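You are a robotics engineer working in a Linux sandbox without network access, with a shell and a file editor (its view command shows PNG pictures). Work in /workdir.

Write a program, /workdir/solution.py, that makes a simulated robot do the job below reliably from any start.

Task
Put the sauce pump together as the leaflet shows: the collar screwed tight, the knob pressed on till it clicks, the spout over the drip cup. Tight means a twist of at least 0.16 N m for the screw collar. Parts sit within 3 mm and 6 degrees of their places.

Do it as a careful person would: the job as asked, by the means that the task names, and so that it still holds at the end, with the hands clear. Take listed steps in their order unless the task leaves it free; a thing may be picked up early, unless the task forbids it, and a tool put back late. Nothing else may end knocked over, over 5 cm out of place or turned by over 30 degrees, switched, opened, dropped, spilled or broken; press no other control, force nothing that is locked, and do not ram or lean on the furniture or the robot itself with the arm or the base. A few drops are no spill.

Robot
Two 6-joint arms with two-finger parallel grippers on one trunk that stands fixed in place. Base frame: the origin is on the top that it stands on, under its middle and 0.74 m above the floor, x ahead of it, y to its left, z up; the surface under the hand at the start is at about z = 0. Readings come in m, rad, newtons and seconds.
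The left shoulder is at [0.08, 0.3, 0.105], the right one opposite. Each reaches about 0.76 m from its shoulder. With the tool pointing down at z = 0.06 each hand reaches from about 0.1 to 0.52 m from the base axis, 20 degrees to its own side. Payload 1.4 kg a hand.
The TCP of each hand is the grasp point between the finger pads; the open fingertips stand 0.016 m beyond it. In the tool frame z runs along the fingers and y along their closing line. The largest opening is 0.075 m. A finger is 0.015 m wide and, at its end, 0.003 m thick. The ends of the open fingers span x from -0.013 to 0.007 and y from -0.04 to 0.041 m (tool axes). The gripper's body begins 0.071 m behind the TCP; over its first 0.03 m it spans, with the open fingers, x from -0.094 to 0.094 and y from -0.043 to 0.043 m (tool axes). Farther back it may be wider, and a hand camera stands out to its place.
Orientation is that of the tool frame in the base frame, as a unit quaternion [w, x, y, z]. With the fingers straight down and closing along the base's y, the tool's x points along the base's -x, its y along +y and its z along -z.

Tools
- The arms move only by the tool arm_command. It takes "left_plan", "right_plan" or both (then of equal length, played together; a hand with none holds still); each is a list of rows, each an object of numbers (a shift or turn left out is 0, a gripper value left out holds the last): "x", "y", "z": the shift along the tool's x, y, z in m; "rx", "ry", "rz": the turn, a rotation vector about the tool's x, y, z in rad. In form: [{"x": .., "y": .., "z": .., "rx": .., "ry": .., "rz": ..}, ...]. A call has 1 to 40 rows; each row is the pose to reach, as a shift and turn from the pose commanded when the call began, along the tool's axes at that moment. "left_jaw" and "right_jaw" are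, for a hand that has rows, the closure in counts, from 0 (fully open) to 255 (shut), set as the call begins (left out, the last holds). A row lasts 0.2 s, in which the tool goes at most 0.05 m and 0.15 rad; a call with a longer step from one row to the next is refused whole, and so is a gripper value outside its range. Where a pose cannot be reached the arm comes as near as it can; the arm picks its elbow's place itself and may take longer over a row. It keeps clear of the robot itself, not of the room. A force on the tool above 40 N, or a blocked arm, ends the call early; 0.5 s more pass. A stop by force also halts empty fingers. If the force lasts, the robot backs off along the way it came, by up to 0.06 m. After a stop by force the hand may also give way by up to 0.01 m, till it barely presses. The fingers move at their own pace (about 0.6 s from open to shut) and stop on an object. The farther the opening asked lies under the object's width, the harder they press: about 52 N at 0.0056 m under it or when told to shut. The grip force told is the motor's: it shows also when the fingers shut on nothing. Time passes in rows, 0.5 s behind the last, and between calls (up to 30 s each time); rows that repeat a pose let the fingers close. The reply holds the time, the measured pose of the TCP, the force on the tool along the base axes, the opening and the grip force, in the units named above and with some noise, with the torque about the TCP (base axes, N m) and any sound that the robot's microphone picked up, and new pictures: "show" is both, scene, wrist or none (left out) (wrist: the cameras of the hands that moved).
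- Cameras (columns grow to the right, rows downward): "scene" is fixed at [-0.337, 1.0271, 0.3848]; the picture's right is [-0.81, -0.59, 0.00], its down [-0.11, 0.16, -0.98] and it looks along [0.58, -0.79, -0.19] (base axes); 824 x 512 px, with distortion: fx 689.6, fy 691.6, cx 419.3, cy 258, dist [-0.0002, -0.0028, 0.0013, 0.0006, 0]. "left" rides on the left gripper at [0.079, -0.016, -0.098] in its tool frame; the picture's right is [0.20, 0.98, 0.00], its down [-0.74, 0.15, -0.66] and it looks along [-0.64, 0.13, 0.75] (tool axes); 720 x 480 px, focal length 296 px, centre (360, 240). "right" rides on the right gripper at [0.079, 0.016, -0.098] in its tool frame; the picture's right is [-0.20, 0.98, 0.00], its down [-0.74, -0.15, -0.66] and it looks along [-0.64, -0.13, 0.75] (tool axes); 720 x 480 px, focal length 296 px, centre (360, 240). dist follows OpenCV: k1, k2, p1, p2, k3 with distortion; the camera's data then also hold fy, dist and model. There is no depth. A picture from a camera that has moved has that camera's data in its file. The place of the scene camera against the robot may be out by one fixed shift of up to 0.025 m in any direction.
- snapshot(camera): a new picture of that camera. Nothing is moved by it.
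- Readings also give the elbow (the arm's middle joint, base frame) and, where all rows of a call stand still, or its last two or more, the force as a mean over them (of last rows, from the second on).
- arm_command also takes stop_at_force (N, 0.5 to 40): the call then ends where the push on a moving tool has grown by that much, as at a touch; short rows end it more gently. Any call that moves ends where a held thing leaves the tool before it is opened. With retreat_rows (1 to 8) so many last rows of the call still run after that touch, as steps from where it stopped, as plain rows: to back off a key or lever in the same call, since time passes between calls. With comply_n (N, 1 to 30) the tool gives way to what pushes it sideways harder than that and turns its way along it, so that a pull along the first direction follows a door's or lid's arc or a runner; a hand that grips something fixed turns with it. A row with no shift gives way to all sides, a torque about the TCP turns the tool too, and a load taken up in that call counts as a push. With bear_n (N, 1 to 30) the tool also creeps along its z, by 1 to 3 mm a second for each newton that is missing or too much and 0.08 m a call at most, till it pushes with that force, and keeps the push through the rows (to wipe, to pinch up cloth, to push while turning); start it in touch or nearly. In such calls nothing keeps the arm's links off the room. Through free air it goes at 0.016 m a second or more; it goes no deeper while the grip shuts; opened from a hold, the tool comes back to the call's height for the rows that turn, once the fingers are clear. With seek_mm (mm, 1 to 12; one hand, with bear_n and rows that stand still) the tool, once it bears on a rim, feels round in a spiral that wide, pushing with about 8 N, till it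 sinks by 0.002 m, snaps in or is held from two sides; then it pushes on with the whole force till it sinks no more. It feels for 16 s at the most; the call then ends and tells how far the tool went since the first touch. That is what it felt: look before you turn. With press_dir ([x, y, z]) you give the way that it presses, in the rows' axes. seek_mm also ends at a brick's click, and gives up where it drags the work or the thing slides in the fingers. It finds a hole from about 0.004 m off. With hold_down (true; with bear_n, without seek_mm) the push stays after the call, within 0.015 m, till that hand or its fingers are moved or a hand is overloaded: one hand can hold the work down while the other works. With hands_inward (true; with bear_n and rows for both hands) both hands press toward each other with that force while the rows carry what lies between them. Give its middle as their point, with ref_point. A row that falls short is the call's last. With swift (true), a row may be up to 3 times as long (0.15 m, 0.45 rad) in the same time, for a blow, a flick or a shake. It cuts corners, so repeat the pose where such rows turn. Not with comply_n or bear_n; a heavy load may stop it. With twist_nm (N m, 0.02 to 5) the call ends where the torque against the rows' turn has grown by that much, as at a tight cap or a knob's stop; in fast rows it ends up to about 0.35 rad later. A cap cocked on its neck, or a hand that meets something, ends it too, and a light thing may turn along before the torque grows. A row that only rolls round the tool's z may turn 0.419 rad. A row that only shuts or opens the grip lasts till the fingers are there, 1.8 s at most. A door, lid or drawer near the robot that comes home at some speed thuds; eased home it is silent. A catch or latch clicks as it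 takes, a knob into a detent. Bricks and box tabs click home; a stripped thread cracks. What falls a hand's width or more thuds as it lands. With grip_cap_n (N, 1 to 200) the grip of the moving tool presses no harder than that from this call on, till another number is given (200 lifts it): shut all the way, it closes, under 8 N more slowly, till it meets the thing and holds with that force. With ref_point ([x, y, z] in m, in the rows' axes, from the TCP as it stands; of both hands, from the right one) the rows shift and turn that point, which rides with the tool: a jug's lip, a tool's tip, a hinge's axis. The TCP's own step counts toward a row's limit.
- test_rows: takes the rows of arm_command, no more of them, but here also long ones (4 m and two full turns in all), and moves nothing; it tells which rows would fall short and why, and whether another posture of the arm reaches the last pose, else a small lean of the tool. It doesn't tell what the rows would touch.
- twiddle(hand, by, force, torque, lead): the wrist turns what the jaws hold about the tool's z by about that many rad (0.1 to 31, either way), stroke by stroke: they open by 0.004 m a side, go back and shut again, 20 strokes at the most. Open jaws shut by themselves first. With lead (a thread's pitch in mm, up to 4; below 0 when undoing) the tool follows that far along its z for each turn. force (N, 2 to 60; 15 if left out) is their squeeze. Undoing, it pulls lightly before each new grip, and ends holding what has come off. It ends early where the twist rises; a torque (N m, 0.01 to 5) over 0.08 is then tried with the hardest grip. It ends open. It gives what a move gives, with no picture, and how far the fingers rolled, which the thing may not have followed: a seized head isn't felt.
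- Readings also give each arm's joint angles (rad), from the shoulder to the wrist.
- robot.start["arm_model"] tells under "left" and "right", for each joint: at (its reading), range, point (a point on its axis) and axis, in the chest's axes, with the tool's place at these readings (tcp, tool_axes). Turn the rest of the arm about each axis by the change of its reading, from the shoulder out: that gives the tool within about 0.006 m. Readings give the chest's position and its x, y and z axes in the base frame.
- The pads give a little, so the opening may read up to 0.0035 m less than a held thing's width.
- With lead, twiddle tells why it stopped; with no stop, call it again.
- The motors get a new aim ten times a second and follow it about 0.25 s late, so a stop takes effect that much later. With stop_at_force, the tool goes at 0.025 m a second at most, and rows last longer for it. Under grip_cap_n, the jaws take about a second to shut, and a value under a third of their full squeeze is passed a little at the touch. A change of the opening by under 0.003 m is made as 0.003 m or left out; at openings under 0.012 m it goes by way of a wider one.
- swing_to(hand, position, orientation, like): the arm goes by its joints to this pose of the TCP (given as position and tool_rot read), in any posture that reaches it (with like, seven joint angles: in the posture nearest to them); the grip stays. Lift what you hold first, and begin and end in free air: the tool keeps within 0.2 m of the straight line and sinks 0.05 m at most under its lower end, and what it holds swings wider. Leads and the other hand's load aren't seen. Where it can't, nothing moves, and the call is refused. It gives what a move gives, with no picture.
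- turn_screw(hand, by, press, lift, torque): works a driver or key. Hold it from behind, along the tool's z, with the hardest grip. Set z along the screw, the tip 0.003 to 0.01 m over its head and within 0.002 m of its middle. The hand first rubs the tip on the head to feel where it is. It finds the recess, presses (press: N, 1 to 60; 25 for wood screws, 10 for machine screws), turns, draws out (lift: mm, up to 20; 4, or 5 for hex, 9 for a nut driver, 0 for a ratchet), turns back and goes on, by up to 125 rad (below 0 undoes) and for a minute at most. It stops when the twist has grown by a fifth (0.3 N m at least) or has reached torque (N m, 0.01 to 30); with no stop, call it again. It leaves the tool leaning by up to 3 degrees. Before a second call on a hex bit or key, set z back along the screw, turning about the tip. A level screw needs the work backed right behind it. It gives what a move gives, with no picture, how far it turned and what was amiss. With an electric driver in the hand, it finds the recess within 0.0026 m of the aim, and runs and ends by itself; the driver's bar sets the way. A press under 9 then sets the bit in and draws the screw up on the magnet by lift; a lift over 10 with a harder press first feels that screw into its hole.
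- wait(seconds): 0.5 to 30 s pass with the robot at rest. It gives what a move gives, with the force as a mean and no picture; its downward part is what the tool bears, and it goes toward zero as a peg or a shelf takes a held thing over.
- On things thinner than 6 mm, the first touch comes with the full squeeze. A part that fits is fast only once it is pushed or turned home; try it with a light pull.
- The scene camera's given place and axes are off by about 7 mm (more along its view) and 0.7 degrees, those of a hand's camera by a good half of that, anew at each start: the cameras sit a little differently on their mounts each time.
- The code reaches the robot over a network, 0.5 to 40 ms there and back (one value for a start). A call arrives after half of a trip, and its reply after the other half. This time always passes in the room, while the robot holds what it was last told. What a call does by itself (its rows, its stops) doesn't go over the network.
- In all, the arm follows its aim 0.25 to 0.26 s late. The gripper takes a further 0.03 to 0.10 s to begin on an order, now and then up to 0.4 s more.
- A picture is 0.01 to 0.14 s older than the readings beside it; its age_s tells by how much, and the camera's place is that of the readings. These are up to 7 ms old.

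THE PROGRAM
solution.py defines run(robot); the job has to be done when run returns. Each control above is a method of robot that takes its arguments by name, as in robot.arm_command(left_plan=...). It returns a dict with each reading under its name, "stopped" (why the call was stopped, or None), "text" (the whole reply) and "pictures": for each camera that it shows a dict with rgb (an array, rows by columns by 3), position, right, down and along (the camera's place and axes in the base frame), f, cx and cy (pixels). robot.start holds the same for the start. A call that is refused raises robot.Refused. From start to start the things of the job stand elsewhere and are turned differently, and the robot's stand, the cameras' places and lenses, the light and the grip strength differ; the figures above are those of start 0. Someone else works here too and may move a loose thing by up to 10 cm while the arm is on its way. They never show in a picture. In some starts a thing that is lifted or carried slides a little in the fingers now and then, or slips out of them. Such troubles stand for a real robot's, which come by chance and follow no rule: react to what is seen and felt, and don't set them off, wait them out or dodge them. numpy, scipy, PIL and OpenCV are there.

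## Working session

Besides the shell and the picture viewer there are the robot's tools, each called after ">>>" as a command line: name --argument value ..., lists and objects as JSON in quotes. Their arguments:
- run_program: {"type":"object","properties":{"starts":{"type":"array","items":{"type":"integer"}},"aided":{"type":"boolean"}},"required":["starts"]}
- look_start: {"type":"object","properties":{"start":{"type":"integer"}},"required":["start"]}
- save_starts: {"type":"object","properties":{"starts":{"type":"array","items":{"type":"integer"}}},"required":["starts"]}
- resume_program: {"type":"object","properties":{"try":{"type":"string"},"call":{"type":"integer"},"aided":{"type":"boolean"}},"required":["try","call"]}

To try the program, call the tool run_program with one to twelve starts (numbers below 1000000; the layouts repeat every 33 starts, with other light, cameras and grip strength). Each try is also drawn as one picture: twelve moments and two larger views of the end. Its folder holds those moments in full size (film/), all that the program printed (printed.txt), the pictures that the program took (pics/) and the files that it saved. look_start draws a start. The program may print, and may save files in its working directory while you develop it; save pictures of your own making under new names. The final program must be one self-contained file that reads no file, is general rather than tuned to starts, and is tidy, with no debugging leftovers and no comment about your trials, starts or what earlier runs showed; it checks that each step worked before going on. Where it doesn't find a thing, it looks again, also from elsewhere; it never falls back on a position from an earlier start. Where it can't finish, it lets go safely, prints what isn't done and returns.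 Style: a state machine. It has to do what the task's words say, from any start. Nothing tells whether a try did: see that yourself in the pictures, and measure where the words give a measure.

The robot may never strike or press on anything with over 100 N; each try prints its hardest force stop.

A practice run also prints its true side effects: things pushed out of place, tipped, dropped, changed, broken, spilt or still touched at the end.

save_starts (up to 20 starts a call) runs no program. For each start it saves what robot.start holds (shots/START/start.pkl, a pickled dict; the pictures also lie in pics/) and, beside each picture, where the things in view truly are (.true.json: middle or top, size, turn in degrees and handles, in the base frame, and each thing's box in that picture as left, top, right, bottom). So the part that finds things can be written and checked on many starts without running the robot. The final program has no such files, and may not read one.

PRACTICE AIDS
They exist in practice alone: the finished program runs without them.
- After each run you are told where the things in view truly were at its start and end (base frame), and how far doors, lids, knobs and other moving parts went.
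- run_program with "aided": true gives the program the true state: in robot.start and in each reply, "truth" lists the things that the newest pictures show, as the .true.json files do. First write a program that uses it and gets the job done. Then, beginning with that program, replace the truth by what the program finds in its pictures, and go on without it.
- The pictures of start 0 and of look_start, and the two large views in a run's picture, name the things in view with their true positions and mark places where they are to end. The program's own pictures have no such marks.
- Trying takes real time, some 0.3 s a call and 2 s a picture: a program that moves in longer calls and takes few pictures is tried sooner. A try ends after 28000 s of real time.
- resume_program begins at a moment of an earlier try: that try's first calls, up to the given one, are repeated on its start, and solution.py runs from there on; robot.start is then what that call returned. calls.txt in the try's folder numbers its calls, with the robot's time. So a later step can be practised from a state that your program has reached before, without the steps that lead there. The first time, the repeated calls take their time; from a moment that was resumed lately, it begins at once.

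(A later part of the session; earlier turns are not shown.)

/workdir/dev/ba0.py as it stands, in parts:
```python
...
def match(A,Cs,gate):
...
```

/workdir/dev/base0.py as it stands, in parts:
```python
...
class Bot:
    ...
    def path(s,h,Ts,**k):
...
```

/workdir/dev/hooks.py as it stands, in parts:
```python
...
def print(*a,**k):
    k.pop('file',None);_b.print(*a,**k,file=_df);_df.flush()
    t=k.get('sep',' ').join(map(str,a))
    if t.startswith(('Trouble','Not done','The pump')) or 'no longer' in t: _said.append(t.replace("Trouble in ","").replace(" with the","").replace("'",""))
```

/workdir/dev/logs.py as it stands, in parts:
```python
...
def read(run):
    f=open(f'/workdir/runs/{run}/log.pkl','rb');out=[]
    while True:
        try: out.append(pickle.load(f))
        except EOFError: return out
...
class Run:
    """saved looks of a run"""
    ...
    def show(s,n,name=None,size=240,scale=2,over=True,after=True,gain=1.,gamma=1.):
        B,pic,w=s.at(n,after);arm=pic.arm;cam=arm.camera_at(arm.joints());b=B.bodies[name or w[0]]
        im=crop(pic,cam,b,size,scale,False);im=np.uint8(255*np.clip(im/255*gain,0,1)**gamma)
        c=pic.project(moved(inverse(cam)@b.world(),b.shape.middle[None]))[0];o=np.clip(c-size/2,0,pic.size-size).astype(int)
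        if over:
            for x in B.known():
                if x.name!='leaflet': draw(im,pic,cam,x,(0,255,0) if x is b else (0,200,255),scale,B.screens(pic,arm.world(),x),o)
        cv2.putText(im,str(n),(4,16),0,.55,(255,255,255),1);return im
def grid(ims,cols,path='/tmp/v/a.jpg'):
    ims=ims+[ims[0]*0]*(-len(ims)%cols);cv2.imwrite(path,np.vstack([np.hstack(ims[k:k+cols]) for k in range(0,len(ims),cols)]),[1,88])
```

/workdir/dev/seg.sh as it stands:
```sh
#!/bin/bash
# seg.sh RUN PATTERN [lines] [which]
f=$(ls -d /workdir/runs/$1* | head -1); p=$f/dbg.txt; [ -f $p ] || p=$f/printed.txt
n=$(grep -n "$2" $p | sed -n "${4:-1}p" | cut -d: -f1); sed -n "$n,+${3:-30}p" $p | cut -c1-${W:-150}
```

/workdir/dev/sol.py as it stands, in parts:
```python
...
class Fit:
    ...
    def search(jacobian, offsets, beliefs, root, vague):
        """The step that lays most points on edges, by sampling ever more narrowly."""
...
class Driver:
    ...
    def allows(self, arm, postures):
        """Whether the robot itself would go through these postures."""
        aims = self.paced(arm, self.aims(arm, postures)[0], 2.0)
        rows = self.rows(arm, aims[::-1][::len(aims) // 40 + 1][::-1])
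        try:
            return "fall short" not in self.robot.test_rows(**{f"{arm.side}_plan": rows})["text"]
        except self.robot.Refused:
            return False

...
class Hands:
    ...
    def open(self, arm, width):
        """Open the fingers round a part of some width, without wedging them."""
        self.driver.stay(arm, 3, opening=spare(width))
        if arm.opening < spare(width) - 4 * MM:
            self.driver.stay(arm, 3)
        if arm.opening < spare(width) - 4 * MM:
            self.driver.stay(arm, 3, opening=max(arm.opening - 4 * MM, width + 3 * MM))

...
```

View /tmp/v/a.jpg

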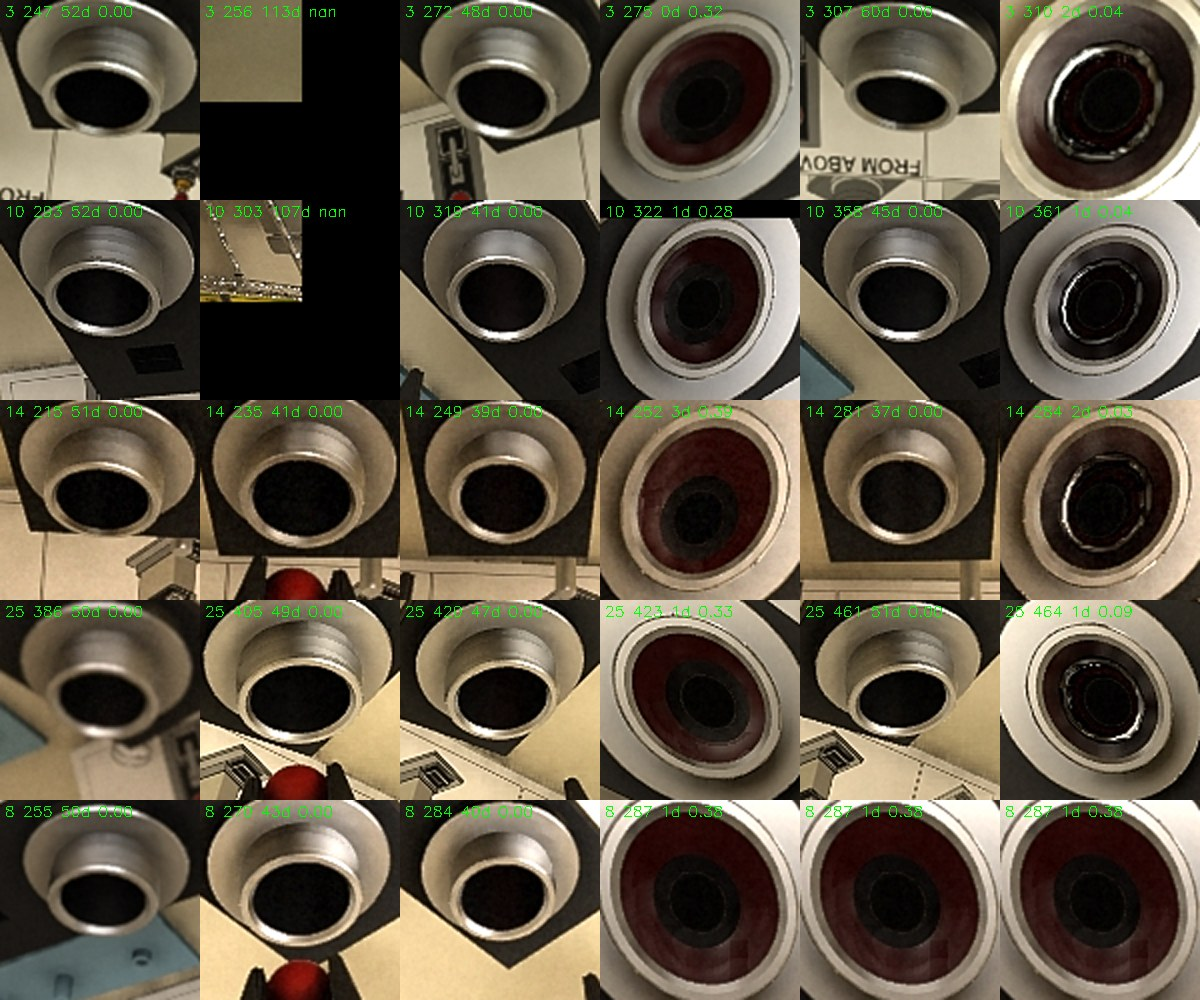

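```bash
cd /workdir/dev; cat > x.py <<'E'
from logs import *
import collections,re
for d in sorted(glob.glob('/workdir/runs/020_start*')):
    L=read(os.path.basename(d));c=collections.Counter();ex={}
    for n,(name,kw,r) in enumerate(L):
        if name=='test_rows' and 'fall short' in r['text']:
            k=re.sub(r'[-\d.]+','#',r['text'])[:150];k=re.sub(r'(#, )+','',k);c[k]+=1;ex.setdefault(k,(n,len(list(kw.values())[0]),r['text'][:330]))
    print(d[-11:],sum(c.values()),sum(x[0]=='test_rows' for x in L))
    for k,v in c.most_common(2): print('   ',v,ex[k])
R=Run('020_start25');T=open(R.dir+'/printed.txt').read()
n0=int(re.findall(r'#(\d+) check',T)[-1]);ns=[n for n in sorted(R.looks) if n>n0][:4]
ims=[R.show(n,'collar',size=100,scale=3,over=o,gain=1.3,gamma=.7) for o in (False,True) for n in ns]
grid(ims,4)
E
OMP_NUM_THREADS=1 python x.py
```

```text
020_start10 13 218
    8 (484, 15, 'right hand would fall short: row 13 (row 13: joint 4 at its end (1 is at the shoulder); short by 0.02 m and 4.067 rad; another posture of the arm reaches the last pose)')
    5 (481, 15, 'right hand would fall short: row 13, 14, 15 (row 13: joint 4 at its end (1 is at the shoulder); short by 0.017 m and 3.91 rad; another posture of the arm reaches the last pose)')
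020_start14 0 67
020_start19 57 108
    29 (83, 15, 'right hand would fall short: row 14, 15 (row 14: joint 6 at its end (1 is at the shoulder); short by 0.015 m and 2.862 rad; another posture of the arm reaches the last pose)')
    21 (88, 16, 'right hand would fall short: row 14, 15, 16 (row 14: joint 6 at its end (1 is at the shoulder); short by 0.015 m and 2.793 rad; another posture of the arm reaches the last pose)')
020_start25 46 264
    28 (730, 15, 'left hand would fall short: row 15 (row 15: joint 6 at its end (1 is at the shoulder); short by 0.002 m and 2.531 rad; another posture of the arm reaches the last pose)')
    9 (731, 15, 'left hand would fall short: row 14, 15 (row 14: joint 6 at its end (1 is at the shoulder); short by 0.017 m and 2.601 rad; another posture of the arm reaches the last pose)')
/020_start3 12 101
    11 (760, 9, 'right hand would fall short: row 9 (row 9: the arm would meet the other arm; short by 0.017 m and 0.017 rad; no clear posture reaches the last pose from here; it does with the tool turned by [0.157, 0.14, 0.157] rad about the base axes)')
    1 (768, 11, 'right hand would fall short: row 10, 11 (row 10: the arm would meet the other arm; short by 0.004 m and 0.017 rad; no clear posture reaches the last pose from here; it does with the tool turned by [0.157, 0.157, 0.14] rad about the base axes)')
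/020_start8 2137 2207
    360 (533, 27, 'right hand would fall short: row 1, 2, 3, 4, 5, 6, 7, 8, 9, 10, 11, 12, 13, 14, 15, 16, 17, 18, 19, 20, 21, 22, 23, 24, 25, 26, 27 (row 1: joint 5 at its end (1 is at the shoulder); short by 0.045 m and 0.087 rad; another posture of the arm reaches the last pose)')
    244 (565, 6, 'right hand would fall short: row 1, 2, 3, 4, 5, 6 (row 1: joint 5 at its end (1 is at the shoulder); short by 0.038 m and 0.07 rad; another posture of the arm reaches the last pose)')
```

View /tmp/v/a.jpg

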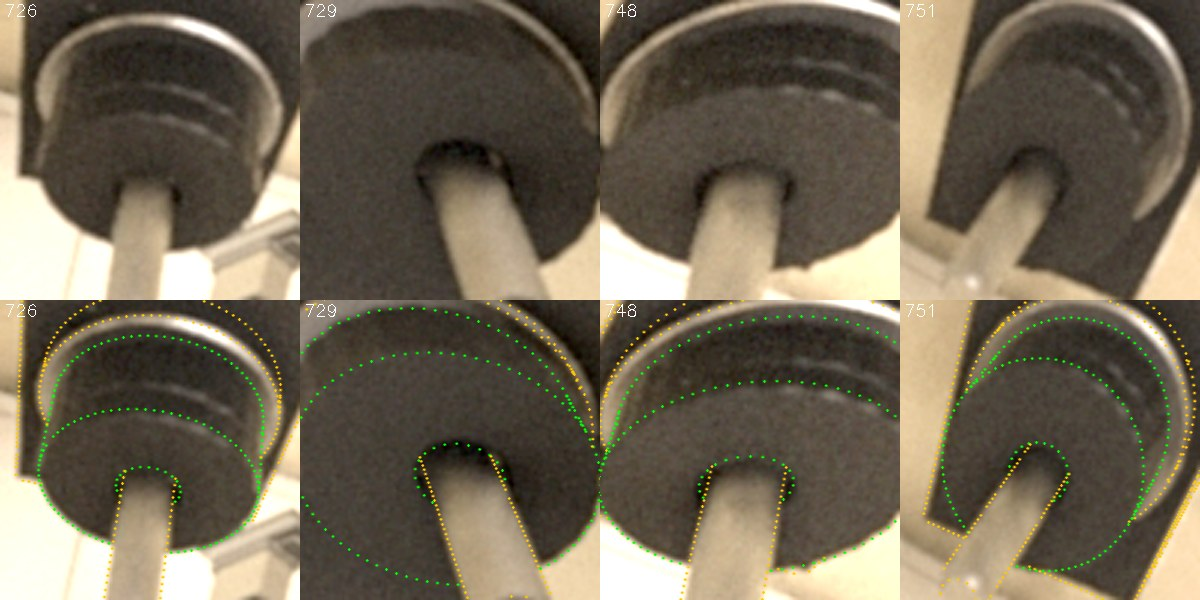

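```bash
cd /workdir/dev; grep -h -A2 "seated" ../runs/020_start*/printed.txt | python -c "
import sys,re,collections
L=sys.stdin.read().split('\n');d=collections.defaultdict(list)
for k,l in enumerate(L):
    if 'seated' in l:
        t=' '.join(L[k+1:k+3]);m=re.search(r'The (\w+) is in|with the (\w+)',t)
        if m:
            n=m.group(1) or m.group(2);q=re.search(n[:3]+r'([-\d.]+/\d+)',l);d[n].append((q.group(1) if q else '-')+('' if m.group(1) else '!'))
for n in d: print(n,d[n])
"; cat > x.py <<'E'
from logs import *
L=read('020_start10')
for n in range(433,800):
    t=[t for t in L[n][2].get('truth') or [] if 'plunger' in t['name']]
    if t and n%40<3: print(n,t[0])
E
python x.py | head -2; grep -h "press\|ease" ../runs/020_start3/printed.txt | head -24 | cut -c1-130;  grep -h -A16 "knob right cost\|knob left cost" ../runs/020_start14/printed.txt | head -5 | cut -c1-130; W=130 ./seg.sh 020_start14 "The ring is in" 34 | tail -22
```

```text
cup ['0.59/143', '0.47/171', '0.49/172', '0.52/175', '0.33/172']
jar ['0.54/380', '0.39/318', '0.44/370', '0.38/316', '0.43/358']
lid ['0.55/427!', '0.56/412', '0.48/420', '0.26/372', '0.57/413', '0.49/410']
barrel ['0.33/245', '0.33/264', '0.25/242', '0.36/255', '0.32/237']
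ball ['-', '-', '-', '-', '-']
spring ['-', '-', '-', '-']
plunger ['0.15/68!', '0.59/80', '0.55/80', '0.49/80']
collar ['0.30/136', '0.20/133!', '0.40/133']
ring ['0.58/90', '0.56/90']
440 {'name': 'pump plunger', 'centre': [0.34, -0.102, 0.009], 'size': [0.024, 0.024, 0.085], 'yaw': 9.0, 'tilt': 96, 'foot_top_z': [-0.011, 0.029]}
441 {'name': 'pump plunger', 'centre': [0.34, -0.102, 0.009], 'size': [0.024, 0.024, 0.085], 'yaw': 9.0, 'tilt': 96, 'foot_top_z': [-0.011, 0.029]}
141 #106 release
229 #167 release
294 #211 release
342 #243 release
375 #268 release
430 #303 release
477 #333 release
899 #560 release
951 #597 release
992 #626 press
   press 2 z -1.4 [-0.6 -0.1] [ 0.24 -0.22 -0.11] [1.4  1.13 0.8 ] 
   press 2 z -2.1 [-1.51 -0.59] [-0.16 -0.18  0.13] [-2.91 -4.15 -1.23] 
   press 2 z -1.7 [-0.11  1.36] [ 0.32 -0.37 -0.09] [-1.86 -3.19 -1.14] 
   press 4 z -2.8 [-0.75  0.57] [ 0.19 -0.23 -0.3 ] [3.01 3.03 7.1 ] 
   press 4 z -2.8 [0.1  0.27] [ 0.28 -0.31 -0.42] [2.46 2.63 7.69] 
   press 6 z -3.9 [-0.68 -0.57] [-0.03 -0.11 -0.21] [1.97 2.21 8.64] 
   press 6 z -3.4 [0.4 0.1] [ 0.22 -0.28 -0.26] [1.08 1.93 9.21] 
   press 8 z -4.2 [-0.65 -1.15] [-0.12 -0.16 -0.26] [ 1.67  1.89 10.88] 
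   press 8 z -4.2 [ 0.07 -0.16] [ 0.14 -0.2  -0.15] [ 0.99  1.58 10.97] 
   press 10 z -5.6 [-1.74 -2.28] [-0.36  0.11 -0.29] [ 0.18  0.16 10.47] 
   press 10 z -5.8 [-0.9  -0.65] [ 0.01  0.04 -0.45] [ 0.4   0.12 14.23] 
   press 12 z -6.5 [-1.45 -1.46] [-0.26  0.15 -0.26] [-1.39 -2.42 11.94] 
   press 12 z -6.7 [-1.21 -1.05] [-0.21  0.06 -0.28] [-0.24 -1.55 14.78] 
   press 14 z -8.1 [-1.63 -1.94] [-0.39  0.09 -0.2 ] [ 0.62  0.32 16.66] snap
  knob left cost 0.4 tilt 22 relay False
874 #568 approach
   align [ 0.3   0.35 -2.03] 0.2 hol0.61/23 kno0.54/91
884 #575 grasp
   at grip [ 3.42 -0.37 -0.14] [0.36 0.04 0.02] kno0.51/100
894 #584 carry
899 #587 insert
   align [0.07 1.04 0.21] 0.2 kno0.50/82 bas0.75/29 lid0.76/110 bar0.27/93 plu0.69/34 col0.12/113 rin0.56/90
   align [ 0.08  1.18 -0.22] 0.4 kno0.55/82 bas0.82/30 lid0.77/110 bar0.25/95 plu0.62/36 col0.15/113 rin0.58/91
   align [-0.53 -0.88  0.43] 0.6 kno0.53/81 bas0.74/39 lid0.77/111 bar0.28/93 plu0.68/36 col0.13/109 rin0.58/90
   align [ 0.65 -0.37 -0.55] 0.6 kno0.56/81 bas0.71/30 lid0.77/110 bar0.27/88 plu0.64/35 col0.15/110 rin0.56/94
   to 10.5: 11.2 [ 0.23 -1.26] [-0.42 -0.34 -0.32] -0.3 N
   to 6.5: 6.5 [-0.06 -1.14] [-0.31 -0.35 -0.29] -0.2 N
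   seen 6.6 kno0.53/81 bas0.78/31 lid0.76/114 bar0.24/93 plu0.62/24 col0.17/114 rin0.58/90
   to 4.1: 4.3 [-0.21 -0.23] [ 0.15  0.04 -0.  ] -3.1 N
   to 1.8: 1.8 [-0.77 -0.41] [-0.01  0.06  0.19] -0.1 N
   to 0.0: 0.6 [-0.68 -0.58] [ 0.17  0.15 -0.02] -1.1 N
   to 0.0: 0.5 [-0.67 -0.6 ] [ 0.17  0.15 -0.03] -1.1 N
   to 0.0: 0.5 [-0.65 -0.63] [ 0.17  0.14 -0.03] -1.2 N
   to 0.0: 0.3 [-0.94 -0.64] [ 0.2   0.14 -0.15] 0.2 N
   to 0.0: 0.2 [-1.02 -0.66] [ 0.2   0.14 -0.15] -0.4 N
   to 0.0: 0.2 [-1.01 -0.68] [ 0.2   0.13 -0.15] -0.4 N
   down -0.2 kno0.52/80 bas0.70/31 lid0.78/116 bar0.26/95 plu0.44/18 col0.20/113 rin0.59/93
927 #608 press
   press 2 z -0.7 [-1.11 -0.99] [ 0.23  0.27 -0.22] [ 2.08 -0.48  2.09] 
   press 4 z -0.7 [-1.15  0.31] [ 0.26  0.38 -0.24] [-0.86  0.3   0.18] 
   press 6 z -0.7 [-1.97  0.36] [ 0.24  0.38 -0.14] [ 2.36 -0.68  5.67] 
```

```bash
cd /workdir/dev; cat > t_gate.py <<'E'
import re,glob,sys,os,numpy as np,collections
G={'cup':[5.4],'jar':[24.2],'lid':[8],'barrel':[86,10],'spring':[99],'plunger':[36.6],'collar':[58.7,46],'ring':[40.5],'knob':[9],'spout':[86,10]}
d=collections.defaultdict(list)
for r in sorted(sum([glob.glob(f'/workdir/runs/{p}_start*') for p in sys.argv[1:]],[])):
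    f=r+'/dbg.txt' if os.path.exists(r+'/dbg.txt') else r+'/printed.txt';name=None;prev=None
    for l in open(f):
        m=re.match(r'  (\w+) (left|right) cost',l)
        if m: name=m.group(1)
        m=re.match(r'   to ([-\d.]+): ([-\d.]+) .* ([-\d.]+) N',l)
        if m:
            a,b,F=map(float,m.groups())
            if prev is not None and abs(prev-a-4)<.3: d[name].append((b-a,F))
            prev=a
for n in d: print(n,' '.join(f'{a:.1f}/{F:.0f}' for a,F in sorted(d[n])))
E
python t_gate.py 019 020
```

```text
cup -0.7/-0 0.0/0 0.1/1 0.6/3 0.6/4 0.9/8 1.1/5 1.6/6 1.7/1 1.8/4 1.8/4 1.8/6 1.8/7 2.1/6 2.5/9 2.9/10 3.1/9 3.2/6 3.3/10 3.4/7 3.6/8 3.7/9 3.9/9 4.0/9 4.1/10 4.1/13 4.3/9 4.4/11 4.5/12 4.6/10 4.6/11 4.7/13 4.9/12 5.0/13 5.1/11 5.1/11 5.2/11 5.2/12 5.2/14 5.3/13 6.5/10
jar -0.6/-0 -0.5/0 0.9/0 1.3/2 1.5/2
lid -0.6/0 -0.5/-0 -0.1/-1 -0.1/0 0.3/-0 1.0/4 2.0/8 2.4/4
barrel -1.4/1 -0.9/0 -0.8/-1 -0.3/-0 0.0/0 0.0/4 0.1/-1 0.1/3 0.4/-1 1.2/1 1.3/-2 2.1/-1 3.8/6 4.0/7 4.2/7 4.6/4 4.8/6 4.9/8 5.2/7 5.6/9 6.5/8 6.6/8
spring 0.4/0 0.5/0 0.9/0 1.0/0
plunger -0.3/1 0.0/0 0.7/-2 1.1/-0 1.8/1
collar -0.4/1 -0.4/1 -0.3/0 -0.2/1 0.2/0 1.5/-3 1.5/0 1.6/1 1.9/-1
ring 0.0/-0 1.0/0
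knob -1.4/3 0.0/-0
```

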